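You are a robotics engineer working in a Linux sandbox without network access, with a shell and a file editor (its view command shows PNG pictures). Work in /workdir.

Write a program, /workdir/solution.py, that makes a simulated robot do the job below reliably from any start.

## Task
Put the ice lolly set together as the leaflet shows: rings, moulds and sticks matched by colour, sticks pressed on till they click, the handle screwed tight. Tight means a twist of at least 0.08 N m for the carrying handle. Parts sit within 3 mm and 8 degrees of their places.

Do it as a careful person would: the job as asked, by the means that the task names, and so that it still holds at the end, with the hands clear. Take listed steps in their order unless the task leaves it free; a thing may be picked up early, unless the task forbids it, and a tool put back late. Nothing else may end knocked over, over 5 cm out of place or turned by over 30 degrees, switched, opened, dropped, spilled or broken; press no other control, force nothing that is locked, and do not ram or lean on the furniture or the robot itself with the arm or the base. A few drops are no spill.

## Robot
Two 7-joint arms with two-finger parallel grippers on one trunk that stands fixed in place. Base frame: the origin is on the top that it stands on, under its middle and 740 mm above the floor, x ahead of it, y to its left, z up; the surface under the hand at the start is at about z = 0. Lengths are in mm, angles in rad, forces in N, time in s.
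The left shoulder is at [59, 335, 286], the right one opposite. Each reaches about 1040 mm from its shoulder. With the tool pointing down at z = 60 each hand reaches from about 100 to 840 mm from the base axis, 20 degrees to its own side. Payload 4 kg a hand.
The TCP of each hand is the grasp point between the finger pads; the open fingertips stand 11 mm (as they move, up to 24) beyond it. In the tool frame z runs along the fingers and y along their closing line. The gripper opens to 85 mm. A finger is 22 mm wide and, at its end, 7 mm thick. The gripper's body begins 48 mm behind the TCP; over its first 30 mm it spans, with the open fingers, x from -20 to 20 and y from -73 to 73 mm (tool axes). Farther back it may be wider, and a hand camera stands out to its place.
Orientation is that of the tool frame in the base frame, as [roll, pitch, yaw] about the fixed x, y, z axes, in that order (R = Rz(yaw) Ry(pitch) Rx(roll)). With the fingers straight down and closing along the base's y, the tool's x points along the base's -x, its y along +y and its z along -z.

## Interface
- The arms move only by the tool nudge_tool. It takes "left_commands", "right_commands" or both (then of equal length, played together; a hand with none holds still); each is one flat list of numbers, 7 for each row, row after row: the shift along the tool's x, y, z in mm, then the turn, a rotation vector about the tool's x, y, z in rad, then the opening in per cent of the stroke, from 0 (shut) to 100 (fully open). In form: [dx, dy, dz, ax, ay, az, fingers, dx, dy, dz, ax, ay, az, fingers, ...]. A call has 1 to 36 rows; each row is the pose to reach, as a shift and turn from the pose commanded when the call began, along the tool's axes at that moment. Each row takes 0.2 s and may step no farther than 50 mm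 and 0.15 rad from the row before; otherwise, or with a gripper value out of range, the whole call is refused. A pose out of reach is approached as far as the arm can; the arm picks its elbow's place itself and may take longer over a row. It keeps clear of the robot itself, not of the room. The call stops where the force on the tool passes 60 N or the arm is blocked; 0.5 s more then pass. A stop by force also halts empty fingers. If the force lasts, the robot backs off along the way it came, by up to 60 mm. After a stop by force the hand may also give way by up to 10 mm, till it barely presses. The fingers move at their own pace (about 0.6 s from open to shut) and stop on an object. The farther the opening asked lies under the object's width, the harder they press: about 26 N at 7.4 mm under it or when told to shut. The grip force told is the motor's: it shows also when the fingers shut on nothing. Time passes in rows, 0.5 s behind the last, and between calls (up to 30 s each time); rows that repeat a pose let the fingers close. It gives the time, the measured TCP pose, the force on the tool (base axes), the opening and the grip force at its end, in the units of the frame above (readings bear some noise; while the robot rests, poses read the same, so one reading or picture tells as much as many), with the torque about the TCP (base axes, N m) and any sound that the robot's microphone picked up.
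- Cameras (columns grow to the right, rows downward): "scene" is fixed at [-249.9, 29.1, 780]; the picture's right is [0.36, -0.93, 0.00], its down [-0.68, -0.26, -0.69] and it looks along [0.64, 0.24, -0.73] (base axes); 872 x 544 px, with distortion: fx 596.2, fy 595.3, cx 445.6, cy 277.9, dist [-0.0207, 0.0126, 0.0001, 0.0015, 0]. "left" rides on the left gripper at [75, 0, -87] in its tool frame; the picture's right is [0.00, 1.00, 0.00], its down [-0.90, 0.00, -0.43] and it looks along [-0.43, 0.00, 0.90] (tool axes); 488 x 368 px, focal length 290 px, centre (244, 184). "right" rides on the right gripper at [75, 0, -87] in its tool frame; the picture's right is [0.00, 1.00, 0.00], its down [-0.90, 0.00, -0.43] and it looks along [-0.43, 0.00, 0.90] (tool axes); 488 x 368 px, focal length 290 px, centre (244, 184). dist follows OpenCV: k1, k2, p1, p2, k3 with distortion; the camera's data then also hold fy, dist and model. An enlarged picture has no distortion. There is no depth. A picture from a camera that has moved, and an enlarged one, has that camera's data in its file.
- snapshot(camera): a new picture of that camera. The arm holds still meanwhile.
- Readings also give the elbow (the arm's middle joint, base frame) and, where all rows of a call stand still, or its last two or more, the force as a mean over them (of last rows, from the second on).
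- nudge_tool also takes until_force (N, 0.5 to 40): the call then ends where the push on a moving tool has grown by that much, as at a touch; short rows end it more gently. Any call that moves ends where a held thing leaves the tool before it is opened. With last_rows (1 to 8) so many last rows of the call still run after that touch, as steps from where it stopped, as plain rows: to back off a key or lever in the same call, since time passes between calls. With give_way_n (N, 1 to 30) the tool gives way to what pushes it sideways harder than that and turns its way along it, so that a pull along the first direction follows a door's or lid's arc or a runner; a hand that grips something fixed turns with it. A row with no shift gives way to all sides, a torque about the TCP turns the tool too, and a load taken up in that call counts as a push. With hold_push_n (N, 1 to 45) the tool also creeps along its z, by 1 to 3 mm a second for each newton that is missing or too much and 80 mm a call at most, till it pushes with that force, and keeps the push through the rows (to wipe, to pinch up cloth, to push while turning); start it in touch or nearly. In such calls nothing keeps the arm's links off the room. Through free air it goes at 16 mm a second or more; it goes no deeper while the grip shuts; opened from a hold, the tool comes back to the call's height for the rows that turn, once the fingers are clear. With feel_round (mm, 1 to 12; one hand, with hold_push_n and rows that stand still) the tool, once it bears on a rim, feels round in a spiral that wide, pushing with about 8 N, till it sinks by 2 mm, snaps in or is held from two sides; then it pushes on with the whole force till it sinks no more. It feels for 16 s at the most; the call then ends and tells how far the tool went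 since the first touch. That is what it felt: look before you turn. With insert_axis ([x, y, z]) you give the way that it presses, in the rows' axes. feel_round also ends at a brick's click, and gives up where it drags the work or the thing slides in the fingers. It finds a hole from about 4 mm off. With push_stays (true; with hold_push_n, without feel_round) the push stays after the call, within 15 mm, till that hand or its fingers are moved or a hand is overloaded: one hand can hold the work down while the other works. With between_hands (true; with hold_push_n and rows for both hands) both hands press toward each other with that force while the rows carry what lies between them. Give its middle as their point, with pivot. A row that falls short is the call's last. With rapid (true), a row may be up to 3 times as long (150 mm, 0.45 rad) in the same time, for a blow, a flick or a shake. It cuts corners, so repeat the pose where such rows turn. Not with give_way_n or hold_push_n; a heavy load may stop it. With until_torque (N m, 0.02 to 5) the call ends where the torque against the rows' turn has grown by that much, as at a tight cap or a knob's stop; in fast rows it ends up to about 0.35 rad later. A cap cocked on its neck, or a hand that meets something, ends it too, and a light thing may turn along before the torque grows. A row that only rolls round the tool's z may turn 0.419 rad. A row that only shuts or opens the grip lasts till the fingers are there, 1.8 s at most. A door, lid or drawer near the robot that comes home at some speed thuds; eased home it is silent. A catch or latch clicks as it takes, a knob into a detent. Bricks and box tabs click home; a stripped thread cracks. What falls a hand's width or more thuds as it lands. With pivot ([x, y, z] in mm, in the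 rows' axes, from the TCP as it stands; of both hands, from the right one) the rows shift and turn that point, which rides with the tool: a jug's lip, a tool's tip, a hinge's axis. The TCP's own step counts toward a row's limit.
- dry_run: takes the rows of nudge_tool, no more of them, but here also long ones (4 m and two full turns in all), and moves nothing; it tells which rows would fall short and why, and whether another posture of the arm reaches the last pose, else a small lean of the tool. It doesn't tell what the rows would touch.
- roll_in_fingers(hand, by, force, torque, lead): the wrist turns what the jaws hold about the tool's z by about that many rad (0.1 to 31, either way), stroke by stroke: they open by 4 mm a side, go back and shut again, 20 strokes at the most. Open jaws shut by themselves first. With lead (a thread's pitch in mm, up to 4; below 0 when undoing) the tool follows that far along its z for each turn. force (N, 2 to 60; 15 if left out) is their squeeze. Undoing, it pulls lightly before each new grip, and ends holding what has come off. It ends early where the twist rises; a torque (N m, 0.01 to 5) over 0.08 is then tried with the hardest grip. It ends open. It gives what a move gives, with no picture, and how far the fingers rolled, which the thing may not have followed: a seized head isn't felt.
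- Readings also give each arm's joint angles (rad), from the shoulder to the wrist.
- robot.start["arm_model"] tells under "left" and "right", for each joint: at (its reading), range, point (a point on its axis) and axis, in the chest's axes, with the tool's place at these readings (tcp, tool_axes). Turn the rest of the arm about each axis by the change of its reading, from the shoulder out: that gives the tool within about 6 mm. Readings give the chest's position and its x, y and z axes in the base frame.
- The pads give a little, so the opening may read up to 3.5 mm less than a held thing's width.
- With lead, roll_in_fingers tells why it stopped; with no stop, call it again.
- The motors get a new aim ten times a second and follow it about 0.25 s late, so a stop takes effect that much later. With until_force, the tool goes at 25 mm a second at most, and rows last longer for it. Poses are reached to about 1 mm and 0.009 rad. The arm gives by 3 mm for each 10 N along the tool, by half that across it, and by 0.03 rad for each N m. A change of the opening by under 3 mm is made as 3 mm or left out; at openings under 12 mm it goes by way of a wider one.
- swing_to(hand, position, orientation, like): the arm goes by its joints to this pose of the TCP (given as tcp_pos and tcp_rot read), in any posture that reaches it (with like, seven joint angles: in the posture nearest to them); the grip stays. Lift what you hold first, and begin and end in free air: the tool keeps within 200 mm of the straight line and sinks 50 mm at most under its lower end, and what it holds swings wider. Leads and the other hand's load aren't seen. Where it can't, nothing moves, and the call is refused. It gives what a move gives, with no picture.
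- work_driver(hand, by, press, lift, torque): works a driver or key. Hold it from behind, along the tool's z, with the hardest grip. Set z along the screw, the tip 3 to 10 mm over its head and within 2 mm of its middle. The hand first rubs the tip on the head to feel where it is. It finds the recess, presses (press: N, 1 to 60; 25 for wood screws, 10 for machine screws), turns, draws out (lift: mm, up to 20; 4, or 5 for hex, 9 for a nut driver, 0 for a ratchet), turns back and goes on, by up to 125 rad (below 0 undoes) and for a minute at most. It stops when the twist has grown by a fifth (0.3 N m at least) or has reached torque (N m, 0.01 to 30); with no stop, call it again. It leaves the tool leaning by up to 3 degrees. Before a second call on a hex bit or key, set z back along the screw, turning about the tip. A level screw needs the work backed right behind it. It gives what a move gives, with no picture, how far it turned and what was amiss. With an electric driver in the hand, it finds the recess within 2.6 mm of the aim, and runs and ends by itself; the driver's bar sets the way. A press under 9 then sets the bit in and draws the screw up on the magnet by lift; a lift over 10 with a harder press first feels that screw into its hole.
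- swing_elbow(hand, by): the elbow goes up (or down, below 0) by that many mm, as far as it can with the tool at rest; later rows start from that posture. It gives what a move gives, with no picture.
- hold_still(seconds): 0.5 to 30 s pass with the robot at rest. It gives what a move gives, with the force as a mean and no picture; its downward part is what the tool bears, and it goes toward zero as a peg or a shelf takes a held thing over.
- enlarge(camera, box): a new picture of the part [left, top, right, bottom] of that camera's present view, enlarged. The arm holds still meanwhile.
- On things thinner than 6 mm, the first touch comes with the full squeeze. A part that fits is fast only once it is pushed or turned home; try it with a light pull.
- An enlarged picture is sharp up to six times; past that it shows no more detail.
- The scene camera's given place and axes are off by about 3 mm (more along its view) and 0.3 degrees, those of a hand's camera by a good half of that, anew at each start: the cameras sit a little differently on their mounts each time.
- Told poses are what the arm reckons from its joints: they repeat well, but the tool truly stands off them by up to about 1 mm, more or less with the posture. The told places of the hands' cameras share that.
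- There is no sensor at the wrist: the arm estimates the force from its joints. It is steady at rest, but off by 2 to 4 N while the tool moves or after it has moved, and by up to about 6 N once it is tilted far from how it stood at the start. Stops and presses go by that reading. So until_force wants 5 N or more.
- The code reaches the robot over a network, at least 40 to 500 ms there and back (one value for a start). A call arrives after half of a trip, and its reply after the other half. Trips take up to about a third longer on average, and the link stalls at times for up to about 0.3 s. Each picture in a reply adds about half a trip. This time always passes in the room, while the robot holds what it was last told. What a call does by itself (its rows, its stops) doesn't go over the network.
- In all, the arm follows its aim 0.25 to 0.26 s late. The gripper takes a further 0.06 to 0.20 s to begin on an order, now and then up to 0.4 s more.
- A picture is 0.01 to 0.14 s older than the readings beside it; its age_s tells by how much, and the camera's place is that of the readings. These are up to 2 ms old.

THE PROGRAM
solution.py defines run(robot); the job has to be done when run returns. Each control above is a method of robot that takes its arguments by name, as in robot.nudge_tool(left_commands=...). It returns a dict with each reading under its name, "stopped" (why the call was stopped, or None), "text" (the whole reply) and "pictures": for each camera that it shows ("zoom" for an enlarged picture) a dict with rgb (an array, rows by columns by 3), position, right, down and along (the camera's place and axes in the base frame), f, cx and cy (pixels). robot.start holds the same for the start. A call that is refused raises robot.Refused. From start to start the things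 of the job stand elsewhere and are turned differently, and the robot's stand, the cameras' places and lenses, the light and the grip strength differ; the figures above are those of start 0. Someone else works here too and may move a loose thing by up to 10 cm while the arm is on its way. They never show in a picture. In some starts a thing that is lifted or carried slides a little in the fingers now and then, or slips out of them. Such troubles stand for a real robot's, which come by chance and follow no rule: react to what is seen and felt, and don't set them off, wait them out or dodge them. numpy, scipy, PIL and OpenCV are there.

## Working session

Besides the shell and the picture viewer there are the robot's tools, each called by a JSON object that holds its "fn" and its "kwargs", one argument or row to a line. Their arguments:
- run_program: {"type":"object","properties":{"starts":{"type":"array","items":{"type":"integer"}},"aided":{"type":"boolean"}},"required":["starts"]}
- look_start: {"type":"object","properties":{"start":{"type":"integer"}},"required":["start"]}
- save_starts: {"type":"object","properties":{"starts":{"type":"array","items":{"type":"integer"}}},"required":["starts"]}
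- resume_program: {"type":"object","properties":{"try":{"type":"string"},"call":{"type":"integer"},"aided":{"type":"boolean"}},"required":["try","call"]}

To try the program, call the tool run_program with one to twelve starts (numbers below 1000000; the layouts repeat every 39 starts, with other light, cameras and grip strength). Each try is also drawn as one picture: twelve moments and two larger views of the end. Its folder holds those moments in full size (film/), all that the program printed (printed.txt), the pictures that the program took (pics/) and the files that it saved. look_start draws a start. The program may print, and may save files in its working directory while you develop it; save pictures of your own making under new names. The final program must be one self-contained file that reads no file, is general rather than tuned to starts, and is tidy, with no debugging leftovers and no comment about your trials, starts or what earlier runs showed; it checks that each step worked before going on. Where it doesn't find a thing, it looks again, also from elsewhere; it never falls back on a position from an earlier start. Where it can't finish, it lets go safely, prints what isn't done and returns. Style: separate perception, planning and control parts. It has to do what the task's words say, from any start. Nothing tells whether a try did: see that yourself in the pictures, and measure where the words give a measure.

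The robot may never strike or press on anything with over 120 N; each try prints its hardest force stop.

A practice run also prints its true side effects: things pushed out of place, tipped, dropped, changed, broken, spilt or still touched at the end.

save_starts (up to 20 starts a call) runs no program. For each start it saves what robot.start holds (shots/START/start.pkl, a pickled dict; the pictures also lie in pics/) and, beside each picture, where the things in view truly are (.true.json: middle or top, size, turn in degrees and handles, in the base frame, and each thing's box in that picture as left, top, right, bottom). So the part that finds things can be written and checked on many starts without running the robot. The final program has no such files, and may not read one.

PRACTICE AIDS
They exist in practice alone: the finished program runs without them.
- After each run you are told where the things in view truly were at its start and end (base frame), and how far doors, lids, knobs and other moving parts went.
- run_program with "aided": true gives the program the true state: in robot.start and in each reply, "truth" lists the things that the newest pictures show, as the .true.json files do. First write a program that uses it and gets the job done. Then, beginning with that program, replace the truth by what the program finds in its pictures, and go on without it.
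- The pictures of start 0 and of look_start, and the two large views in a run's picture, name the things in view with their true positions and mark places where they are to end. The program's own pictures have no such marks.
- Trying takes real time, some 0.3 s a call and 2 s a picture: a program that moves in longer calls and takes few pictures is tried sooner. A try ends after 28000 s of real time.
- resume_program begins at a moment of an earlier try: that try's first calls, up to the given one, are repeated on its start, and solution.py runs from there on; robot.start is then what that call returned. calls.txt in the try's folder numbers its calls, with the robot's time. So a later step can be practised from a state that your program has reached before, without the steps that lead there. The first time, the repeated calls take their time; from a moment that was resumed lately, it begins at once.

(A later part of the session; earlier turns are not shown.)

```bash
cd /workdir && cat src/40_kin.py src/50_route.py src/52_holds.py
```

```text
# ======================================================================================
# Planning: kinematics
# ======================================================================================

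class Kinematics:
    """One arm as the robot describes it; joint vectors may be stacked along a first axis."""

    SWIVELS = np.radians([0, 20, -20, 40, -40, 60, -60])          # of the elbow, from its highest place
    AWKWARDNESS = np.tile(1.5 * SWIVELS ** 2, 2)                  # of each of postures()

    def __init__(self, model, chest):
        self.reference = np.array(model["at"])
        self.limits = np.array(model["range"])
        self.limits[0] = np.clip(self.limits[0], -2.4, 2.4)       # the arm isn't to swing round behind the robot
        self.points = chest.apply(np.array(model["point"]))
        self.axes = unit(np.array(model["axis"]) @ chest.rot.T)
        axes = Rotation.from_matrix(np.array(model["tool_axes"]).T).as_matrix()
        self.tool = chest @ Pose(np.array(model["tcp"]), axes)
        tool, points, axes = self.chain(np.zeros((1, 7)))
        self.signs = np.sign(axes[0].sum(-1))
        self.roll_sign = np.sign(axes[0, 6] @ tool.rot[0, :, 2])
        self.upright_tool = tool.rot[0]
        self.shoulder = np.array([*points[0, 0, :2], points[0, 1, 2]])
        self.column = Turned(axial_pose(self.shoulder * (1, 1, 0)), COLUMN, None)
        self.upper, self.fore, self.wrist = np.diff([*points[0, 1::2, 2], tool.pos[0, 2]])

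    def chain(self, q):
        """The tool's poses, and a point and the direction of each joint's axis."""
        rot, shift = np.broadcast_to(np.eye(3), (len(q), 3, 3)), np.zeros((len(q), 3))
        points, axes = [], []
        for point, axis, angle in zip(self.points, self.axes, (q - self.reference).T):
            points.append(rot @ point + shift)
            axes.append(rot @ axis)
            rot = rot @ turn(axis, angle)
            shift = points[-1] - rot @ point
        return Pose(shift, rot) @ self.tool, np.stack(points, 1), np.stack(axes, 1)

    def forward(self, q):
        return self.chain(np.atleast_2d(q))[0][0]

    def room(self, q):
        """How far the tightest joint is from its stop; a straight elbow counts as a stop too."""
        room = np.minimum(q - self.limits[:, 0], self.limits[:, 1] - q)
        room[..., 3] = np.minimum(room[..., 3] + 0.08, (q[..., 3] - 0.25) * 0.8)
        return room.min(-1)

    def postures(self, tool):
        """Nearly exact joint solutions (N, M, 7) for tool poses (N), and which of them exist (N, M)."""
        reach = tool.pos - self.wrist * tool.rot[..., 2] - self.shoulder
        span = norm(reach)[:, None]
        bend = (span ** 2 - self.upper ** 2 - self.fore ** 2) / (2 * self.upper * self.fore)
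        along = unit(reach)[:, None]
        above = unit(UP - along * along[..., 2:])
        out = np.cos(self.SWIVELS)[:, None] * above + np.sin(self.SWIVELS)[:, None] * np.cross(along, above)
        lean = np.clip((span ** 2 + self.upper ** 2 - self.fore ** 2) / (2 * span * self.upper), -1, 1)[..., None]
        upper = lean * along + np.sqrt(1 - lean ** 2) * out
        a1, a2 = np.arctan2(upper[..., 1], upper[..., 0]), np.arccos(np.clip(upper[..., 2], -1, 1))
        rot = turn(UP, a1) @ turn(Y, a2)
        fore = np.einsum("nmji,nmj->nmi", rot, reach[:, None] - self.upper * upper)
        a3 = np.arctan2(fore[..., 1], fore[..., 0])
        a4 = np.broadcast_to(np.arccos(np.clip(bend, -1, 1)), a3.shape)
        rest = np.swapaxes(rot @ turn(UP, a3) @ turn(Y, a4), -1, -2) @ (tool.rot @ self.upright_tool.T)[:, None]
        a5, a6 = np.arctan2(rest[..., 1, 2], rest[..., 0, 2]), np.arccos(np.clip(rest[..., 2, 2], -1, 1))
        a7 = np.arctan2(rest[..., 2, 1], -rest[..., 2, 0])
        over = np.abs(a3) > np.pi / 2             # the upper arm leans back, past the upright
        a1, a2, a3 = a1 + np.pi * over, np.where(over, -a2, a2), a3 + np.pi * over
        q = np.concatenate([np.stack([a1, a2, a3, a4, *wrist], -1)
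                            for wrist in ((a5, a6, a7), (a5 + np.pi, -a6, a7 + np.pi))], 1)
        q = wrap(q * self.signs)
        return q, (np.abs(bend) < 1) & (self.room(q) > 0)

    def solve(self, tool, q, rounds=8):
        """Joints for a tool pose by least motion from q, or None where they don't get there."""
        q = np.array(q, float)
        for _ in range(rounds):
            now, points, axes = self.chain(q[None])
            error = np.concatenate([(tool.pos - now.pos[0]) / 300, to_rotvec(tool.rot @ now.rot[0].T)])
            if norm(error) < 1e-3:
                return q
            jacobian = np.hstack([np.cross(axes[0], now.pos - points[0]) / 300, axes[0]]).T
            step = jacobian.T @ np.linalg.solve(jacobian @ jacobian.T + 1e-4 * np.eye(6), error)
            q += step * min(1, 0.4 / np.abs(step).max())
        return None

    def balls(self, q):
        """Spheres that fill the upper arm (five), the forearm (five) and, roughly, the hand (three)."""
        tool, points, _ = self.chain(q)
        t = np.linspace(0.2, 1, 5)[:, None]
        shoulder, elbow, wrist = (points[:, i, None] for i in (1, 3, 5))
        centres = [shoulder + t * (elbow - shoulder), elbow + t * (wrist - elbow),
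                   tool.apply(np.array([(0, 0, -215), (25, 0, -125), (0, 0, -35)]))]
        return np.concatenate(centres, 1), np.array([62.0] * 5 + [56, 52, 50, 50, 54] + [52, 80, 65])

    def alike(self, q, other):
        """Whether two postures are much the same; joints whose axes are in line may make up for each other."""
        centres, apart = self.balls(np.array([q, other]))[0], np.abs(q - other)
        return apart.max() < 0.25 or (apart[5] < 0.25 and norm(centres[0] - centres[1]).max() < 40)

    def body(self, q):
        """The arm in one posture, as a solid."""
        centres, radii = self.balls(q[None])
        return Balls(centres[0], radii)


# ======================================================================================
# Planning: room for an arm, and routes through it
# ======================================================================================

class Space:
    """Where one arm may go among solids and beside the other arm. Joint vectors are stacked along a first axis."""

    MARGIN = 25.0                                                 # kept on a route, where its ends allow
    LEVERS = np.array([700, 700, 450, 550, 350, 350, 110])        # the farthest anything moves for each rad

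    def __init__(self, kinematics, solids, other_arm):
        self.kinematics, self.solids, self.other_arm = kinematics, solids, other_arm
        self.beside_column = [solid for solid in solids if solid is not kinematics.column]

    def link_gaps(self, q):
        """The least gap of the arm's links to the solids, of the hand to its own upper arm, and between the arms."""
        centres, radii = self.kinematics.balls(q)
        own = norm(centres[:, -3:, None] - centres[:, None, :5]) - radii[-3:, None] - radii[:5]
        return np.min([gaps(self.beside_column, centres[:, :-3], radii[:-3], far=60).min(-1), own.min((1, 2)),
                       gaps([self.other_arm], centres, radii, far=60).min(-1)], 0)

    def arm_gaps(self, q, balls):
        """The least gap of the whole arm, whose hand and load fill these balls."""
        centres, radii = balls
        hand = gaps(self.solids, self.kinematics.chain(q)[0].apply(centres), radii, far=self.MARGIN + 5).min(-1)
        return np.minimum(hand, self.link_gaps(q) - 5)

    def posture_costs(self, q):
        """What joint vectors cost for being near a joint's stop or near the solids; infinite if too near."""
        room, gap = self.kinematics.room(q), self.link_gaps(q)
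        costs = 3 * ramp(room, 0.45, 0.05) ** 2 + 3 * ramp(gap, 60, 15) ** 2
        return np.where((room > 0.07) & (gap > 15), costs, np.inf)

    def best_postures(self, tools, now):
        """For each row of tool poses (N, K) the posture that serves them all best: cost and joints (N, K, 7)."""
        count, along = tools.pos.shape[:2]
        q, exists = self.kinematics.postures(Pose(tools.pos.reshape(-1, 3), tools.rot.reshape(-1, 3, 3)))
        q, exists = q.reshape(count, along, -1, 7), exists.reshape(count, along, -1)
        costs = np.full(exists.shape, np.inf)
        steady = np.broadcast_to((exists.all(1) & (np.ptp(q, axis=1).max(-1) < 1.2))[:, None], exists.shape)
        costs[steady] = self.posture_costs(q[steady])
        costs = costs.max(1) + self.kinematics.AWKWARDNESS + 0.12 * np.abs(q[:, 0] - now).max(-1)
        best = costs.argmin(1)
        return costs[np.arange(count), best], q[np.arange(count), :, best]

    def raised(self, q):
        """Postures that have the tool straight above where it is at q."""
        tool, found = self.kinematics.forward(q), []
        for height in (50, 120, 220):
            q = self.kinematics.solve(tool.shifted(height * UP), q)
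            if q is None:
                break
            found.append(q)
        return found

    def scattered(self, near, count, rng):
        """Random postures: some round those given, some between them, some anywhere high over the table."""
        one, other = rng.choice(near, (2, count))
        between = one + rng.random((count, 7)) * (other - one)
        places = self.kinematics.shoulder * (0, 0.6, 0) + rng.uniform((150, -350, 280), (550, 350, 520), (count, 3))
        axes = frame_about(unit(rng.normal(0, 0.35, (count, 3)) - UP)) @ turn(UP, rng.uniform(0, 2 * np.pi, count))
        q, exists = self.kinematics.postures(Pose(places, axes))
        anywhere = q[np.arange(count), (rng.random(exists.shape) * exists).argmax(1)]
        return np.vstack([one, between, anywhere]) + rng.normal(0, 0.25, (3 * count, 7))

    def route(self, start, goal, balls, rng):
        """Postures from start to goal between which the joints may swing evenly, or None."""
        ends, halfway = np.array([start, goal]), (start + goal) / 2
        end_gaps = self.arm_gaps(ends, balls)
        near = np.array([halfway, *self.raised(start), *self.raised(goal), *self.raised(halfway)])
        for margin, count in ((self.MARGIN, 0), (self.MARGIN, 25), (0.8 * self.MARGIN, 60), (0.5 * self.MARGIN, 120)):

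            def is_clear(q):
                away = np.abs(q[:, None] - ends) @ self.LEVERS
                return self.arm_gaps(q, balls) > np.minimum(margin, (np.minimum(end_gaps - 3, 10) + 0.05 * away).min(-1))

            nodes = np.vstack([near, self.scattered(near, count, rng)]) if count else near
            path = self.shortest(np.vstack([ends, nodes[(self.kinematics.room(nodes) > 0.05) & is_clear(nodes)]]), is_clear)
            if path is not None:
                return path
        return None

    def shortest(self, nodes, is_clear):
        """The shortest clear path from the first node to the second; a swing is checked only once it is wanted."""
        steps = np.abs(nodes[:, None] - nodes)
        lengths, checked = steps.max(-1) + steps @ self.LEVERS / 1000 + 0.3, set()
        for _ in range(500):
            before, path = dijkstra(lengths, indices=1, return_predecessors=True)[1], [0]
            if before[0] < 0:
                break
            while path[-1] != 1:
                path.append(before[path[-1]])
            for a, b in set(zip(path, path[1:])) - checked:
                along = np.linspace(nodes[a], nodes[b], int(steps[a, b] @ self.LEVERS / 16) + 5)
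                if not (is_clear(along[2::4]).all() and is_clear(along).all()):
                    lengths[a, b] = lengths[b, a] = 0
                    break
                checked.add((a, b))
            else:
                return nodes[path]
        return None


# ======================================================================================
# Planning: ways to hold a part, and to get at it
# ======================================================================================

STANDOFF = 110.0                  # a straight way in or out is this long
# The straight stretches that the fingers may take a part by: from, to.
SHANKS = {"mould": [(62, 78)], "stick": [(59, 93), (4, 48)], "handle": [(111, 127), (34, 105), (0, 16)]}


@dataclass(eq=False)
class Hold:
    tool: Pose                    # in the part's frame
    slant: float                  # of the fingers to the part; 0 is straight from its top
    width: int
    cost: float
    firm: bool                    # whether the shank held stays outside when the part is seated


def make_hold(kind, shank, height, slant, depth):
    """The fingers round a shank, with the part's axis at this height depth mm beyond the TCP; None if that fails."""
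    profile = PROFILES[kind]
    width = round(2 * float(profile.radius_at(np.mean(shank))))
    tool = Pose(height * UP, turn(Y, np.pi + slant)).backed(depth)
    x, _, z = tool.local(np.outer(np.arange(*shank), UP)).T
    bite = np.minimum(11 - np.abs(x), np.minimum(fingertip(width) - z, z + 12))
    centres, radii = gripper_balls(width + 4)
    swept = np.vstack([tool.backed(by).apply(centres) for by in (-1, 6, 15, 30)])
    if bite.max() < 4 or gaps([Turned(ORIGIN, profile)], swept, np.tile(radii, 4)).min() < 0.5:
        return None
    return Hold(tool, slant, width, 2 * ramp(bite.max(), 10, 3) ** 2 + ramp((bite > 0).sum(), 16, 6), shank[0] > 30)


@cache
def axial_holds(kind):
    """The hold straight from the top, which presses and screws."""
    return [make_hold(kind, SHANKS[kind][0], {"mould": 74, "stick": 84.5, "handle": 129}[kind], 0.0, 0)]


@cache
def all_holds(kind):
    holds = list(axial_holds(kind))
    for shank, slant, depth in itertools.product(SHANKS[kind], np.radians(range(15, 151, 15)), (6, 12, 16, 20)):
        for height in np.linspace(shank[0] + 8, shank[1] - 8, 1 + (shank[1] - shank[0]) // 20):
            holds += [make_hold(kind, shank, height, side * slant, depth) for side in (1, -1)]
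    return [hold for hold in holds if hold]


def ways_out(part, solids):
    """The directions in which a part comes away, the freest first; none where something lies on it."""
    ways = unit([UP, *(UP + lean * heading(angle) for lean in (0.3, 0.8) for angle in np.arange(8) * np.pi / 4)])
    lifts = np.array([3, 6, 10, 16, 25, 40, 60, 85, STANDOFF])
    gap = gaps(solids, part.skin() + (ways[:, None] * lifts[:, None])[:, :, None], far=8).min(-1)
    room = gaps(solids, part.middle + STANDOFF * ways, far=90)
    merit = gap.mean(-1) + 0.04 * room + 6 * ways[:, 2]
    return [ways[k] for k in np.argsort(-merit) if gap[k].min() > -2]


def crowding(tools, moves, width, solids):
    """What tool poses (N) cost for how near the gripper comes to the solids when it shifts by moves (..., 3)."""
    centres, radii = gripper_balls(width)
    wanted = np.interp(centres[:, 2], (-130, -30, 10), (22, 10, 6))
    grazing = 2 * UP              # the fingertips may come down to what a part lies on
    gap = gaps(solids, tools.apply(centres)[:, None] + (moves + grazing)[..., None, :], radii, far=wanted.max())
    share = (gap / wanted).min((1, 2), initial=1)
    return np.where(share > 0.22, 6 * (1 - share) ** 2, np.inf)


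@dataclass(eq=False)
class Access:
    """How an arm gets at a part in one pose: the bare hand comes and goes along the fingers, the part along way."""
    hand: str
    part: Thing
    hold: Hold
    tool: Pose
    opening: float
    way: np.ndarray
    backed: np.ndarray            # the joints at the far end of either way
    lifted: np.ndarray
    cost: float

    def tool_at(self, part):
        """The tool's pose for the same hold on the part, when that is found to lie a little differently."""
        spin = rotation_onto(self.part.axis, part.axis)
        return Pose(part.pose.pos + spin @ (self.tool.pos - self.part.pose.pos), spin @ self.tool.rot)


def free_tools(part, holds, way, solids, sift):
    """The spins of holds of one width that leave the gripper room: the holds' indices, tools, openings, costs.

    With sift, only the most promising of the holds that slant alike is followed up at each spin."""
    width, steps = holds[0].width, np.array([0, 12, 30, 60, STANDOFF])[:, None]
    spins = np.radians(np.arange(0, 360, 15 if part.axis[2] > 0.8 else 7.5))
    tools = part.pose @ Pose(np.zeros((len(spins), 3)), turn(UP, spins)) @ Pose(
        np.array([[hold.tool.pos] for hold in holds]), np.array([[hold.tool.rot] for hold in holds]))
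    downward = tools.rot[..., 2, 2] < -0.1
    promise = np.full(downward.shape, np.inf)
    promise[downward] = crowding(tools[downward], 0 * UP, width + 7, solids)
    if sift:
        promise += [[hold.cost] for hold in holds]
        slants = np.array([hold.slant for hold in holds])
        for alike in slants == np.unique(slants)[:, None]:
            promise[alike[:, None] & (promise > promise[alike].min(0))] = np.inf
    index, spin = np.nonzero(np.isfinite(promise))
    tools = tools[index, spin]
    carrying = crowding(tools, steps * way, width, solids)
    costs, openings = np.full(len(index), np.inf), np.zeros(len(index))
    for opening, narrowness in ((width + 20, 0), (width + 12, 0.6), (width + 7, 1.8)):
        rest = np.flatnonzero(costs > carrying + narrowness)
        bare = crowding(tools[rest], -steps * tools.rot[rest, None, :, 2], opening, solids)
        tried = np.maximum(carrying[rest], bare) + narrowness
        openings[rest[tried < costs[rest]]] = opening
        costs[rest] = np.minimum(costs[rest], tried)
    costs += 0.8 * np.arccos(np.clip(-tools.rot[:, 2, 2], -1, 1)) ** 2
    free = np.isfinite(costs)
    return index[free], tools[free], openings[free], costs[free]
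```

```bash
cd /workdir && cat src/54_plan.py src/60_arm.py
```

```text
# ======================================================================================
# Planning: what to move next, and how
# ======================================================================================

# How the fingers may slant to a part at most when it is put into its seat.
SEATING_SLANT = {"mould": np.radians(65), "stick": np.radians(80), "handle": np.radians(65)}
# The tilts from the upright at which a part comes to rest on the table, the handier first.
RESTING_TILTS = {"mould": np.radians([0, 86.5]), "stick": np.radians([72.6, 110.5]), "handle": np.radians([87.1])}
DETOUR = 3.5                      # what it costs to set a part down on its way
# The joints of an idle arm: folded, with the hand high and away from the work.
PARKED = {hand: np.array([pan, -0.25, 0, 1.65, 0, 1.7, 0]) for hand, pan in zip(HANDS, (-0.85, 0.85))}


@dataclass(eq=False)
class Transfer:
    """A part is taken, and put into a seat or, with none, on the table."""
    take: Access
    put: Access | None            # none once it has been given up
    seat: Seat | None
    cost: float


def other_hand(hand):
    return HANDS[1 - HANDS.index(hand)]


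def cheapest(options):
    return min(filter(None, options), key=lambda option: option.cost, default=None)


def effort(takes):
    """What the easiest of these takes costs, with the detour that an unfirm hold entails."""
    return min((take.cost + DETOUR * (not take.hold.firm) for take in takes), default=50.0)


def seating_cost(hold):
    """What a hold costs for slanting, and more where the camera looks along the part and so can't tell how it sits."""
    return abs(hold.slant) + 3.0 * (0.2 < hold.slant < 1.2)


def resting(part, place, tilt, yaw):
    """The part at rest on the table, its middle over a place and its axis at this tilt from the upright."""
    axis = np.cos(tilt) * UP + np.sin(tilt) * heading(yaw)
    heights, radii = PROFILES[part.kind].corners.T
    foot = place - part.length / 2 * axis * (1, 1, 0) + (radii * np.sin(tilt) - heights * np.cos(tilt)).max() * UP
    return part.placed(axial_pose(foot, axis))


class Planner:
    """Plans in a scene, for arms that tell their kinematics and joints; one works while the other is parked."""

    def __init__(self, scene, arms):
        self.scene, self.arms, self.rng = scene, arms, np.random.default_rng(0)
        self.shunned = []         # hands and tool poses with which something went wrong
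        self.halves = None        # the stand's two halves, in the order in which they are filled

    def space(self, hand, solids):
        other = self.arms[other_hand(hand)]
        return Space(self.arms[hand].kinematics, solids, other.kinematics.body(PARKED[other.hand]))

    def posture(self, hand, tool):
        """The best joints for a tool pose in free air, or None."""
        costs, joints = self.space(hand, self.scene.solids()).best_postures(tool[None, None], self.arms[hand].joints)
        return joints[0, 0] if np.isfinite(costs[0]) else None

    def route(self, hand, goal, balls):
        arm, other = self.arms[hand], self.arms[other_hand(hand)]
        space = Space(arm.kinematics, self.scene.solids(), other.kinematics.body(other.joints))
        return space.route(arm.joints, goal, balls, self.rng)

    def shun(self, access):
        self.shunned.append((access.hand, access.tool))

    def aversion(self, hand, tools):
        """What tool poses cost for being like those with which this hand has failed."""
        return sum(3 * ramp(norm(tools.pos - tool.pos), 40, 15) * ramp(norm(norm(tools.rot - tool.rot)), 1.0, 0.2)
                   for failed, tool in self.shunned if failed == hand)

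    def ways(self, part, solids):
        return [UP] if holder_of(part, self.scene.fixtures.values()) else ways_out(part, solids)

    def accesses(self, part, way, holds, solids, hands=HANDS, sift=False):
        """The best access to a part that comes or goes this way, with each hand and hold that has one."""
        found = {}
        for width in sorted({hold.width for hold in holds}):
            group = [hold for hold in holds if hold.width == width]
            index, tools, openings, costs = free_tools(part, group, way, solids, sift)
            ends = Pose(np.stack([tools.pos, tools.backed(STANDOFF).pos, tools.pos + STANDOFF * way], 1),
                        np.repeat(tools.rot[:, None], 3, 1))
            for hand in hands if len(index) else ():
                totals, joints = self.space(hand, solids).best_postures(ends, self.arms[hand].joints)
                totals += costs + self.aversion(hand, tools)
                for k in sorted(np.flatnonzero(np.isfinite(totals)), key=lambda k: -totals[k]):
                    hold = group[index[k]]
                    found[hand, hold] = Access(hand, part, hold, tools[k], openings[k], way, *joints[k, 1:], totals[k])
        return found

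    def takes(self, part, holds, solids):
        """The best ways to take a part, one for each hand, width and slant; their cost includes the hold's."""
        takes = []
        for way in self.ways(part, solids)[:4]:
            takes += [replace(access, cost=access.cost + access.hold.cost)
                      for access in self.accesses(part, way, holds, solids, sift=True).values()]
            if len(holds) == 1 or any(take.cost < 5 for take in takes):
                break
        return list({(take.hand, take.hold.width, take.hold.slant): take
                     for take in sorted(takes, key=lambda take: -take.cost)}.values())

    def transfer(self, takes, goal, solids, seat=None):
        """The cheapest transfer that begins with one of these takes and leaves the part as the goal stands."""
        hands = [hand for hand in HANDS if any(take.hand == hand for take in takes)]
        puts = self.accesses(goal, UP, list({take.hold: None for take in takes}), solids, hands)
        return cheapest(Transfer(take, put, seat, take.cost + put.cost + bool(seat) * seating_cost(take.hold))
                        for take in takes if (put := puts.get((take.hand, take.hold))))

    def into_seat(self, takes, seat, solids):
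        firm = [take for take in takes if abs(take.hold.slant) < SEATING_SLANT[seat.kind] and take.hold.firm]
        return self.transfer(firm, self.scene.seated(seat), solids, seat)

    def rests(self, part, solids):
        """Poses in which a part may be set down, at a few spots of bare table, the handiest first."""
        places = self.scene.bare
        room = gaps([solid for solid in solids if solid is not TABLE], places + 30 * UP, far=130)
        reach = np.min([np.abs(norm((places - arm.kinematics.shoulder)[:, :2]) - 430) for arm in self.arms.values()], 0)
        merit = room - 0.2 * reach - 0.12 * norm(places - self.scene.stand.pose.pos) - 0.05 * norm(places - part.middle)
        spots = []
        for place in places[[k for k in np.argsort(-merit) if room[k] > 75]]:
            if len(spots) < 3 and all(norm(place - spot) > 160 for spot in spots):
                spots.append(place)
        return [resting(part, spot, tilt, yaw) for tilt in RESTING_TILTS[part.kind] for spot in spots
                for yaw in np.arange(8 if tilt else 1) * np.pi / 4]

    def aside(self, takes, seats, solids, beat=np.inf):
        """The best transfer to the table from where the part goes on into one of the seats, if it costs under beat."""
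        best = None
        floor = min((take.cost for take in takes), default=np.inf) + DETOUR
        for rest in self.rests(takes[0].part, solids) if floor < beat else ():
            first = self.transfer(takes, rest, solids)
            if first and first.cost + DETOUR < beat:
                onward = self.takes(rest, (axial_holds if rest.axis[2] > 0.9 else all_holds)(rest.kind), solids)
                then = cheapest(self.into_seat(onward, seat, solids) for seat in seats)
                cost = first.cost + DETOUR + (then.cost if then else 3 * DETOUR + effort(onward))
                if cost < beat:
                    best, beat = replace(first, cost=cost), cost
                if beat < floor + 4:
                    break
        return best

    def seats_for(self, part, seats=SEATS):
        occupants = self.scene.occupants()
        return [seat for seat in seats if (seat.kind, seat.colour) == (part.kind, part.colour) and seat not in occupants]

    def out_of_the_way(self, part):
        solids = self.scene.solids(part)
        return self.aside(self.takes(part, all_holds(part.kind), solids), self.seats_for(part), solids)

    def filling(self, seats):
        """The best transfer towards filling one of these seats: straight in if that is easy enough."""
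        wanted = {part: mine for part in self.scene.loose() if (mine := self.seats_for(part, seats))}
        solids, best = {part: self.scene.solids(part) for part in wanted}, None
        for holds in (axial_holds, all_holds):
            takes = {part: self.takes(part, holds(part.kind), solids[part]) for part in wanted}
            best = cheapest(self.into_seat(takes[part], seat, solids[part]) for part in wanted for seat in wanted[part])
            if best and best.cost < 4:
                return best
        for part in sorted(wanted, key=lambda part: effort(takes[part])):
            best = self.aside(takes[part], wanted[part], solids[part], best.cost - 1 if best else np.inf) or best
        return best or self.unblocking(wanted)

    def unblocking(self, parts):
        """A transfer that takes away a loose part which keeps the hands from one of these."""
        for part, other in itertools.product(parts, self.scene.loose()):
            if other is not part and norm(other.middle - part.middle) < 140:
                before, after = (self.effort_for(part, self.scene.solids(part, *gone)) for gone in ((), (other,)))
                if after < before - 3 and (transfer := self.out_of_the_way(other)):
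                    return transfer
        return None

    def effort_for(self, part, solids):
        return effort(self.takes(part, all_holds(part.kind), solids))

    def rescue(self):
        """A transfer that takes a stick or the handle away from where the moulds, once seated, would shut it in."""
        moulds = solids_of(self.scene.seated(seat) for seat in SEATS if seat.kind == "mould")
        for part in self.scene.loose():
            near = gaps(moulds, part.skin(), far=60).min() < 50
            if part.kind != "mould" and near and not holder_of(part, self.scene.fixtures.values()):
                now, later = (self.effort_for(part, self.scene.solids(part) + more) for more in ([], moulds))
                if later > max(now + 2, 4.5) and (transfer := self.out_of_the_way(part)):
                    return transfer
        return None

    def steps(self):
        """The seats in the leaflet's steps: three neighbouring moulds, the other three, their sticks, the handle."""
        if self.halves is None:
            rings, leaflet = sockets("mould", self.scene.stand), self.scene.fixtures["leaflet"].pose.pos
            self.halves = sorted([(2, 1, 0), (5, 4, 3)], key=lambda half: norm(rings[half[1]] - leaflet))
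        return [*([Seat(kind, ring) for ring in half] for kind in ("mould", "stick") for half in self.halves),
                [Seat("handle")]]

    def next_transfer(self, skipping):
        """What to move next. With skipping, a later step is begun where nothing more can be done for an earlier one."""
        occupants = self.scene.occupants()
        if not occupants and (transfer := self.rescue()):
            return transfer
        for step in self.steps():
            ready = [seat for seat in step if seat.kind != "stick" or Seat("mould", seat.index) in occupants]
            if transfer := self.filling(ready):
                return transfer
            if not skipping and any(seat not in occupants for seat in step):
                break
        return None

    def onward(self, transfer, held):
        """The transfer, planned anew for the part as it now sits in the fingers; else any way to set it down."""
        tool = held.pose.inverse()
        hold = replace(transfer.take.hold, tool=tool, slant=angle_between(-tool.rot[:, 2], UP))
        takes, solids = [replace(transfer.take, hold=hold, cost=0.0)], self.scene.solids()
        planned = None
        if transfer.seat in self.seats_for(held):
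            planned = self.into_seat(takes, transfer.seat, solids)
        elif transfer.put and not transfer.seat:
            planned = self.transfer(takes, transfer.put.part, solids)
        return planned or self.aside(takes, self.seats_for(held), solids)

    def from_the_top(self, part):
        """The best access for pressing or screwing a seated part."""
        return cheapest(self.takes(part, axial_holds(part.kind), self.scene.solids(part)))

    def free_roll(self, hand, balls, part):
        """How far a hand round a part may roll back and forth from where it is."""
        arm, rolls = self.arms[hand], np.arange(-45, 46) * 0.1
        q = np.tile(arm.joints, (len(rolls), 1))
        q[:, 6] += rolls * arm.kinematics.roll_sign
        blocked = self.space(hand, self.scene.solids(part)).arm_gaps(q, balls) < 3
        back, forth = (side * np.abs(rolls[blocked & (side * rolls > 0)]).min(initial=9) for side in (-1, 1))
        free = rolls[(back < rolls) & (rolls < forth) & (np.abs(q[:, 6]) < 1.55)]
        return (free[0], free[-1]) if len(free) > 5 else (-0.3, 0.3)


# ======================================================================================
# Control: the arms
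# ======================================================================================

class Arm:
    """One arm's controls and newest readings. It keeps count of the pose last commanded."""

    def __init__(self, rig, hand):
        self.rig, self.hand = rig, hand
        self.kinematics = Kinematics(rig.robot.start["arm_model"][hand], rig.chest)
        self.commanded = self.pose
        self.opening = min(self.width, STROKE)
        self.held = None          # the part in the fingers, in the tool frame

    def read(self, name):
        return np.array(self.rig.readings[f"{self.hand}_{name}"], float)

    @property
    def pose(self):
        return Pose(self.read("tcp_pos"), Rotation.from_euler("xyz", self.read("tcp_rot")).as_matrix())

    @property
    def joints(self):
        return self.read("joint angles")

    @property
    def width(self):
        return float(self.read("grip_width"))

    @property
    def twist(self):
        """The torque against a turn about the tool's z."""
        return -float(self.read("moment") @ self.pose.rot[:, 2])

    def rolled_from(self, start):
        """How far the tool has turned about its z since this pose, up to three quarters of a turn."""
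        return wrap(to_rotvec(start.rot.T @ self.pose.rot)[2] - np.pi / 2) + np.pi / 2

    def balls(self):
        """The spheres that fill the hand and what it holds, in the tool frame."""
        centres, radii = gripper_balls(round(min(self.width, STROKE)))
        skin = self.held.skin() if self.held else np.zeros((0, 3))
        return np.vstack([centres, skin]), np.concatenate([radii, np.full(len(skin), 2.0)])

    def aim_for(self, goal):
        """The pose to command, in free air, for the tool to come to a goal as truly as it stands off now."""
        return goal @ self.pose.inverse() @ self.commanded

    def rows_to(self, goal, step, spin_step=0.14):
        """Rows (shift and turn) for a straight move from the commanded pose."""
        change = self.commanded.inverse() @ goal
        spin = to_rotvec(change.rot)
        count = int(max(norm(change.pos) / step, norm(spin) / spin_step)) + 1
        return np.arange(1, count + 1)[:, None] / count * np.concatenate([change.pos, spin])

    def commands(self, rows):
        fingers = np.full((len(rows), 1), 100 * self.opening / STROKE)
        return {f"{self.hand}_commands": np.hstack([rows, fingers]).round(5).ravel().tolist()}

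    def play(self, rows, **options):
        """Runs rows in one call; returns why the call stopped early, or None."""
        start = self.commanded
        stopped = self.rig.call("nudge_tool", **self.commands(rows), **options)["stopped"]
        self.commanded = start @ Pose(rows[-1, :3], from_rotvec(rows[-1, 3:]))
        way = unit(self.commanded.pos - start.pos)
        if stopped and "on the row's line" in stopped:
            rot = self.pose.rot if norm(rows[-1, 3:]) > 0.01 else start.rot
            self.commanded = Pose(start.pos + way * (way @ (self.pose.pos - start.pos)), rot)
        elif stopped or "hold_push_n" in options:
            self.commanded = self.pose
        return stopped

    def glide(self, goal, step=40.0, **options):
        """Straight to a pose, step mm in each fifth of a second; returns why it stopped early, or None."""
        while True:
            rows = self.rows_to(goal, step)
            stopped = self.play(rows[:36], **options)
            if stopped or len(rows) <= 36:
                return stopped

    def can_glide(self, goal):
        reply = self.rig.robot.dry_run(**self.commands(self.rows_to(goal, 40.0)[:36]))
        return "fall short" not in reply["text"]

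    def roll(self, by):
        """Turns the tool about its own z."""
        count = int(abs(by) / 0.4) + 1
        return self.play(np.outer(np.arange(1, count + 1) / count, [0, 0, 0, 0, 0, by]))

    def swing(self, goal, joints):
        """By the joints to a pose, in the posture given; returns why it stopped early, or None."""
        orientation = Rotation.from_matrix(goal.rot).as_euler("xyz")
        try:
            stopped = self.rig.call("swing_to", hand=self.hand, position=goal.pos.tolist(),
                                    orientation=orientation.tolist(), like=joints.tolist())["stopped"]
        except self.rig.robot.Refused as refusal:
            return f"refused: {refusal}"
        self.commanded = self.pose if stopped else goal
        return stopped

    def set_fingers(self, width):
        self.opening = float(np.clip(width, 0, STROKE))
        self.play(np.zeros((1, 6)))


class Rig:
    """The robot as a whole: its two arms and the newest readings."""

    def __init__(self, robot):
        self.robot, self.readings, self.sounds = robot, dict(robot.start), []
        self.chest = Pose(np.array(robot.start["chest position"]), np.array(robot.start["chest axes"]).T)
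        self.arms = {hand: Arm(self, hand) for hand in HANDS}

    def call(self, control, **arguments):
        reply = getattr(self.robot, control)(**arguments)
        self.readings.update(reply)
        if reply.get("heard"):
            self.sounds.append(str(reply["heard"]))
        return reply

    def heard(self, *words):
        return any(word in sound for sound in self.sounds for word in words)
```

```bash
cd /workdir && cat src/70_skills.py src/80_job.py
```

```text
# ======================================================================================
# Control: the skills
# ======================================================================================

class Trouble(Exception):
    """A step didn't go as planned."""


class Surprise(Trouble):
    """The things aren't where they were thought to be."""


class Misfit(Surprise):
    """A part doesn't go into its seat as it is held."""


class Change(Trouble):
    """Something has shifted a little: it is known where to, but the step has to be planned anew."""


class Entry(NamedTuple):
    """How a part goes into its seat; the heights are those of its foot above its final place."""
    rim: float                    # here it meets the opening
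    inside: float                 # below this it has found the opening
    rest: float                   # here it stops by itself
    pushes: tuple                 # at the first attempt and at later ones


ENTRIES = {"mould": Entry(26, 19, 0, (9, 9)), "stick": Entry(4, 1.5, 0, (20, 28)), "handle": Entry(14, 9.5, 5, (7, 7))}
# The places round the aim at which an opening is felt for, with a fresh look before each round.
PROBES = [np.zeros((1, 3)), np.vstack([np.zeros(3), 1.4 * heading(np.arange(6) * np.pi / 3)]),
          2.8 * heading(np.arange(10) * np.pi / 5)]
# Where the hands look at the table from: x, y and the direction of the look in degrees.
LOOKOUTS = {
    "left": [(300, 480, -30), (380, 620, -70), (570, 560, -130), (420, 440, -140), (340, 270, -175), (590, 330, 160),
             (520, 330, 80), (330, 330, 60)],
    "right": [(270, 130, -10), (240, -60, 10), (260, -150, -60), (380, -90, -130), (340, 60, -180), (390, -60, 110),
              (230, 60, 110)],
}
LOOKOUT_HEIGHT = 380.0
GUARD = 12.0                      # a push that ends a move which isn't meant to touch anything
CLEARANCE = 18.0                  # a part is lined up this high over the opening of its seat
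SCREW_PUSH = 12.0
YIELDING = 0.15                   # mm that a turning hand gives way for each N from the side
TIGHT = 0.15                      # the twist asked for, with a margin
MOST_TURNING = 40.0


def tool_for(arm, goal):
    """The tool's pose, turned as little as may be, at which the part in the fingers is placed like the goal."""
    tool = arm.pose
    rot = rotation_onto(tool.rot @ arm.held.axis, goal.axis) @ tool.rot
    return Pose(goal.pose.pos - rot @ arm.held.pose.pos, rot)


class Skills:
    """What the robot can do to the scene; each skill checks its outcome and keeps the scene up to date."""

    def __init__(self, rig, scene, planner):
        self.rig, self.scene, self.planner = rig, scene, planner
        self.eyes = {hand: Eye() for hand in HANDS}

    # ---------------------------------------------------------------- moving and looking

    def travel(self, arm, tool, joints):
        """Takes a hand through free air to a pose, in about the posture given."""
        joints = joints if (exact := arm.kinematics.solve(tool, joints)) is None else exact
        for stride in (0.9, 0.6, 0.4, 0.3, 0.2):
            route = self.planner.route(arm.hand, joints, arm.balls())
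            if route is None:
                raise Trouble("no clear way for the arm")
            stops = [q for a, b in zip(route, route[1:])
                     for q in np.linspace(a, b, int(np.abs(b - a)[:6].max() / stride) + 2)[1:]]
            for q in stops:
                stopped = arm.swing(tool if q is stops[-1] else arm.kinematics.forward(q), q)
                self.check_grip(arm)
                if stopped and not stopped.startswith("refused"):
                    raise Surprise(f"the arm was stopped: {stopped}")
                if stopped or not arm.kinematics.alike(arm.joints, q):
                    break
            else:
                return
        raise Trouble("the arm can't take the way planned")

    def park(self, arm):
        parked = PARKED[arm.hand]
        if not arm.kinematics.alike(arm.joints, parked):
            self.travel(arm, arm.kinematics.forward(parked), parked)

    def begin_with(self, hand):
        self.park(self.rig.arms[other_hand(hand)])
        return self.rig.arms[hand]

    def move(self, arm, goal, step=20.0, **options):
        """A straight move that is meant to touch nothing."""
        stopped = arm.glide(goal, step, **options)
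        self.check_grip(arm)
        if stopped:
            raise Surprise(f"the hand was stopped: {stopped}")

    @contextmanager
    def way_back(self, arm, way):
        """If what is done within goes wrong, the hand comes out along this way, as far as where it began."""
        start = arm.commanded.pos
        try:
            yield
        except Trouble:
            arm.glide(arm.commanded.shifted(way * (way @ (start - arm.commanded.pos))), 15)
            raise

    def look(self, arm):
        picture = self.rig.robot.snapshot(camera=arm.hand)["pictures"][arm.hand]
        return View(picture, self.eyes[arm.hand], arm.pose, arm.width)

    def look_past_load(self, arm):
        """A picture of the scene, after the place of any part in the fingers has been checked in it."""
        view = self.look(arm)
        if arm.held:
            arm.held = check_held(arm.held, view, arm.pose, self.scene.solids())
            view.open *= view.beside(arm.held.carried(arm.pose).solids, margin=1.5)
        return view

    def survey(self, stray):
        """Looks the whole table over, from places that stray this many mm and degrees from the usual ones."""
        views = []
        for hand, lookouts in LOOKOUTS.items():
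            arm, mine = self.begin_with(hand), []
            for x, y, direction in lookouts + stray * self.planner.rng.uniform(-1, 1, (len(lookouts), 3)):
                height = LOOKOUT_HEIGHT + (50 if arm.held else 0)
                tool = Pose(np.array([x, y, height]), pointing_down(np.radians(direction + 180)))
                if (joints := self.planner.posture(hand, tool)) is not None:
                    self.travel(arm, tool, joints)
                    mine.append(self.look_past_load(arm))
            if self.eyes[hand].wood is None:
                self.eyes[hand].balance(mine)
            views += mine
        held = [arm.held.carried(arm.pose) for arm in self.rig.arms.values() if arm.held]
        return self.scene.take_in(views, list(self.eyes.values()), held)

    # ---------------------------------------------------------------- taking and letting go

    def check_grip(self, arm):
        if arm.held and arm.width < 4:
            name, arm.held = arm.held.name, None
            raise Surprise(f"the {name} slipped out of the fingers")

    def grasp(self, access):
        """Shuts the fingers on a part, looking at it on the way there; returns the arm and the part as seen."""
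        arm, part, views = self.begin_with(access.hand), access.part, []
        arm.set_fingers(access.opening)
        self.travel(arm, access.tool.backed(STANDOFF), access.backed)
        with self.way_back(arm, -access.tool.rot[:, 2]):
            for distance in (45, 0):
                views.append(self.look(arm))
                part = self.scene.check_part(part, views)
                if part is None:
                    raise Surprise(f"the {access.part.name} isn't where it was")
                if part.offset_from(access.part) > 9:
                    raise Change(f"the {part.name} lies differently")
                goal = arm.aim_for(access.tool_at(part).backed(distance))
                if not arm.can_glide(goal):
                    raise Trouble(f"the hand can't get to the {part.name}")
                self.move(arm, goal, until_force=GUARD)
            arm.set_fingers(0)
            if abs(arm.width - access.hold.width) > 4:
                arm.set_fingers(access.opening)
                raise Surprise(f"the fingers didn't close well on the {part.name}")
        return arm, part

    def take(self, access):
        arm, part = self.grasp(access)
        self.scene.parts.remove(part)
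        arm.held = part.carried(arm.pose.inverse())
        lifted = arm.commanded.shifted(STANDOFF * access.way)
        if arm.glide(arm.commanded.shifted(STANDOFF / 2 * access.way), 5, until_force=20) and arm.width > 4:
            self.let_go(arm, access.opening, arm.held.carried(arm.pose))
            raise Surprise(f"the {part.name} doesn't come away")
        arm.glide(lifted, 20)
        self.check_grip(arm)
        self.look_past_load(arm)

    def let_go(self, arm, opening, part=None):
        """Opens the fingers and draws the hand back; part is what it held, as it is left."""
        arm.held = None
        if part:
            self.scene.parts.append(part)
        arm.set_fingers(opening)
        self.move(arm, arm.commanded.backed(STANDOFF), 15)

    def put(self, transfer):
        """Puts the part in the fingers where a transfer has it end."""
        access = transfer.put
        arm = self.begin_with(access.hand)
        self.travel(arm, access.tool.shifted(STANDOFF * access.way), access.lifted)
        with self.way_back(arm, access.way):
            part = self.insert(arm, transfer.seat) if transfer.seat else self.set_down(arm, access.part)
        self.let_go(arm, access.opening, part)
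        found = self.scene.check_part(part, [self.look(arm)])
        if found is None or (transfer.seat and found.offset_from(part) > 8):
            raise Surprise(f"the {part.name} isn't where it was put")

    def check_load(self, arm):
        """As look_past_load, for a step that has been planned for the part as it sat in the fingers."""
        before, view = arm.held, self.look_past_load(arm)
        if arm.held.offset_from(before) > 5:
            raise Change(f"the {before.name} has slid in the fingers")
        return view

    def set_down(self, arm, rest):
        """Lowers the part in the fingers till it touches the table; returns it as it is left."""
        self.check_load(arm)
        tool = arm.aim_for(tool_for(arm, rest))
        self.move(arm, tool.shifted(25 * UP), until_force=GUARD)
        arm.glide(tool.shifted(-7 * UP), 1.0, until_force=5)
        self.check_grip(arm)
        return rest

    # ---------------------------------------------------------------- seating

    def insert(self, arm, seat):
        """Lowers the part in the fingers into its seat, and returns it as it is left there."""
        entry, hover = ENTRIES[seat.kind], arm.commanded.pos
        for attempt, probes in enumerate(PROBES):
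            if self.close_in(arm, seat) and self.feel_for(arm, seat, probes, entry.pushes[attempt > 0]):
                part = self.scene.seated(seat)
                return part.placed(part.pose.shifted(entry.rest * UP))
            self.move(arm, arm.commanded.shifted((hover - arm.commanded.pos) * UP))
        raise Misfit(f"the {arm.held.name} doesn't go into its place")

    def close_in(self, arm, seat):
        """Brings the part in the fingers just over its seat, with a look before and after; tells whether it got there."""
        views = [self.check_load(arm)]
        self.check_stand(views)
        tool = arm.aim_for(tool_for(arm, self.scene.seated(seat)))
        if arm.glide(tool.shifted((ENTRIES[seat.kind].rim + CLEARANCE) * UP), until_force=GUARD):
            self.check_grip(arm)
            return False
        self.check_stand([*views, self.check_load(arm)])
        return True

    def check_stand(self, views):
        before = self.scene.stand
        if not self.scene.check_stand(views):
            raise Surprise("the stand isn't where it was")
        if self.scene.stand.offset_from(before) > 12:
            raise Change("the stand has moved")

    def feel_for(self, arm, seat, probes, push):
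        """Pushes the part down at one place round its seat after another; tells whether it went in."""
        entry, goal = ENTRIES[seat.kind], self.scene.seated(seat)
        tool, height = arm.aim_for(tool_for(arm, goal)), entry.rim + CLEARANCE
        for probe in probes:
            self.move(arm, tool.shifted(probe + height * UP), 3)
            self.rig.sounds.clear()
            touched = arm.glide(tool.shifted(probe + (entry.rest - 6 - 0.35 * push) * UP), 1.5, until_force=push)
            self.check_grip(arm)
            if seat.kind == "stick" and self.rig.heard("snap", "click"):
                self.scene.fastened.add(seat)
                return True
            height = (arm.held.carried(arm.pose).pose.pos - goal.pose.pos)[2]
            if not touched or height < entry.inside:
                return bool(touched)
            height += 5
            self.move(arm, tool.shifted(probe + height * UP), 3)
        return False

    def press(self, access, seat):
        """Takes a stick that stands in its mould from the top, and presses it home."""
        arm, _ = self.grasp(access)
        start = arm.commanded
        arm.glide(start.shifted(-18 * UP), 1.5, until_force=32)
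        arm.glide(start.shifted(-2 * UP), 3)
        self.let_go(arm, access.opening)
        self.scene.fastened.add(seat)

    def screw(self, access, seat):
        """Turns the handle down stroke by stroke till it is tight."""
        arm, handle = self.grasp(access)
        arm.set_fingers(access.opening)
        back, forth = self.planner.free_roll(arm.hand, arm.balls(), handle)
        slack = []                # readings of the twist with no load on the wrist
        for _ in range(8):
            arm.roll(back / 8)
            slack.append(arm.twist)
        start, turned = arm.pose, 0.0
        while turned < MOST_TURNING and seat not in self.scene.fastened:
            arm.set_fingers(0)
            if abs(arm.width - access.hold.width) > 4:
                break
            if self.stroke(arm, forth - back, slack):
                self.scene.fastened.add(seat)
            arm.set_fingers(access.opening)
            turned += max(arm.rolled_from(start), 0.5)
            arm.roll(-arm.rolled_from(start))
            arm.glide(arm.aim_for(start.shifted(-min(THREAD_PITCH * turned / (2 * np.pi), 5) * UP)))
        self.let_go(arm, access.opening)
        if seat not in self.scene.fastened:
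            raise Surprise("the handle didn't get tight")

    def stroke(self, arm, angle, slack):
        """Turns the handle by steps, short ones where it stiffens; tells whether it is tight.

        The readings scatter, so what they show beyond the twist wanted is summed up till there is no doubt."""
        start, excess = arm.pose, 0.0
        for _ in range(30):
            twist = self.bear_and_turn(arm, 0.08 if excess else 0.4)
            excess = max(excess + twist - np.median(slack) - TIGHT, 0.0)
            if not excess:
                slack.append(twist)
            sliding_off = arm.pose.pos[2] < start.pos[2] - 6
            if excess > 0.4 or sliding_off or arm.rolled_from(start) > angle - (0 if excess else 0.3):
                break
        return excess > 0.4

    def bear_and_turn(self, arm, angle):
        """Turns the hand, bearing down so that the stand stays put and yielding sideways; returns the twist left."""
        aside = YIELDING * arm.read("contact_force") @ arm.pose.rot[:, :2]
        arm.play(np.outer([0.5, 1, 1, 1], [*aside, 0, 0, 0, angle]), hold_push_n=SCREW_PUSH, push_stays=True)
        return arm.twist

    # ---------------------------------------------------------------- ending

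    def put_down_here(self, arm):
        """Lowers the part in the fingers straight down till it touches something, and lets it go."""
        lowest = arm.held.carried(arm.pose).skin()[:, 2].min()
        arm.glide(arm.commanded.shifted(-(lowest + 3) * UP), 3, until_force=5)
        self.let_go(arm, arm.width + 15)


# ======================================================================================
# The job
# ======================================================================================

class Job:
    """Works out the next step from the state of the scene, does it, and looks again after any trouble."""

    MOST_STEPS, MOST_SURVEYS = 120, 20
    PATIENCE = 4                  # so many dead ends are looked into before a step is left unfinished

    def __init__(self, robot):
        self.rig = Rig(robot)
        self.scene = Scene([arm.kinematics.column for arm in self.rig.arms.values()])
        self.planner = Planner(self.scene, self.rig.arms)
        self.skills = Skills(self.rig, self.scene, self.planner)
        self.transfer = None      # the one under way
        self.surveys, self.dead_ends, self.doubtful = 0, 0, True

    def missing(self):
        """What remains to be done, in words."""
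        if len(self.scene.fixtures) < len(FIXTURES):
            return [f"the {kind} wasn't found" for kind in FIXTURES if kind not in self.scene.fixtures]
        occupants = self.scene.occupants()
        return [f"a {self.scene.seated(seat).name} is " + ("not fastened" if seat in occupants else "not in its place")
                for seat in SEATS if seat not in occupants or (seat.kind != "mould" and seat not in self.scene.fastened)]

    def survey(self):
        self.surveys += 1
        self.doubtful = not self.skills.survey(stray=0 if self.surveys == 1 else 25)

    @contextmanager
    def trying(self, access):
        """If what is done by this access goes wrong, another is preferred from then on."""
        try:
            yield
        except Trouble as trouble:
            if not isinstance(trouble, Change):
                self.planner.shun(access)
            raise

    def step(self):
        """Does one step; tells whether there was any to do."""
        holding = [arm for arm in self.rig.arms.values() if arm.held]
        if holding:
            onward = self.planner.onward(self.transfer, holding[0].held)
            if onward is None:
                raise Surprise("no place for the part in the fingers")
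            self.transfer = onward
            with self.trying(onward.put):
                self.skills.put(onward)
            return True
        for seat, part in self.scene.occupants().items():
            if seat.kind != "mould" and seat not in self.scene.fastened and (access := self.planner.from_the_top(part)):
                with self.trying(access):
                    (self.skills.press if seat.kind == "stick" else self.skills.screw)(access, seat)
                return True
        self.transfer = self.planner.next_transfer(skipping=self.dead_ends > self.PATIENCE)
        if self.transfer:
            with self.trying(self.transfer.take):
                self.skills.take(self.transfer.take)
        return self.transfer is not None

    def work(self):
        for arm in self.rig.arms.values():
            arm.glide(arm.pose.shifted((LOOKOUT_HEIGHT + 10 - arm.pose.pos[2]) * UP))
        for _ in range(self.MOST_STEPS):
            try:
                if self.doubtful:
                    if self.surveys == self.MOST_SURVEYS:
                        return
                    self.survey()
                elif not self.step():
                    if not self.missing() or self.dead_ends > 2 * self.PATIENCE:
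                        return
                    self.dead_ends += 1
                    self.doubtful = True
            except Trouble as trouble:
                print(f"Trouble: {trouble}")
                self.doubtful |= isinstance(trouble, Surprise)
                if isinstance(trouble, Misfit):
                    self.transfer = replace(self.transfer, put=None, seat=None)

    def finish(self):
        """Leaves both hands empty and clear of the work."""
        for arm in self.rig.arms.values():
            with suppress(Trouble):
                if arm.held:
                    self.skills.put_down_here(arm)
                self.skills.park(arm)


def run(robot):
    job = Job(robot)
    job.work()
    job.finish()
    print("Not done: " + "; ".join(job.missing()) if job.missing() else "The set is put together.")
```

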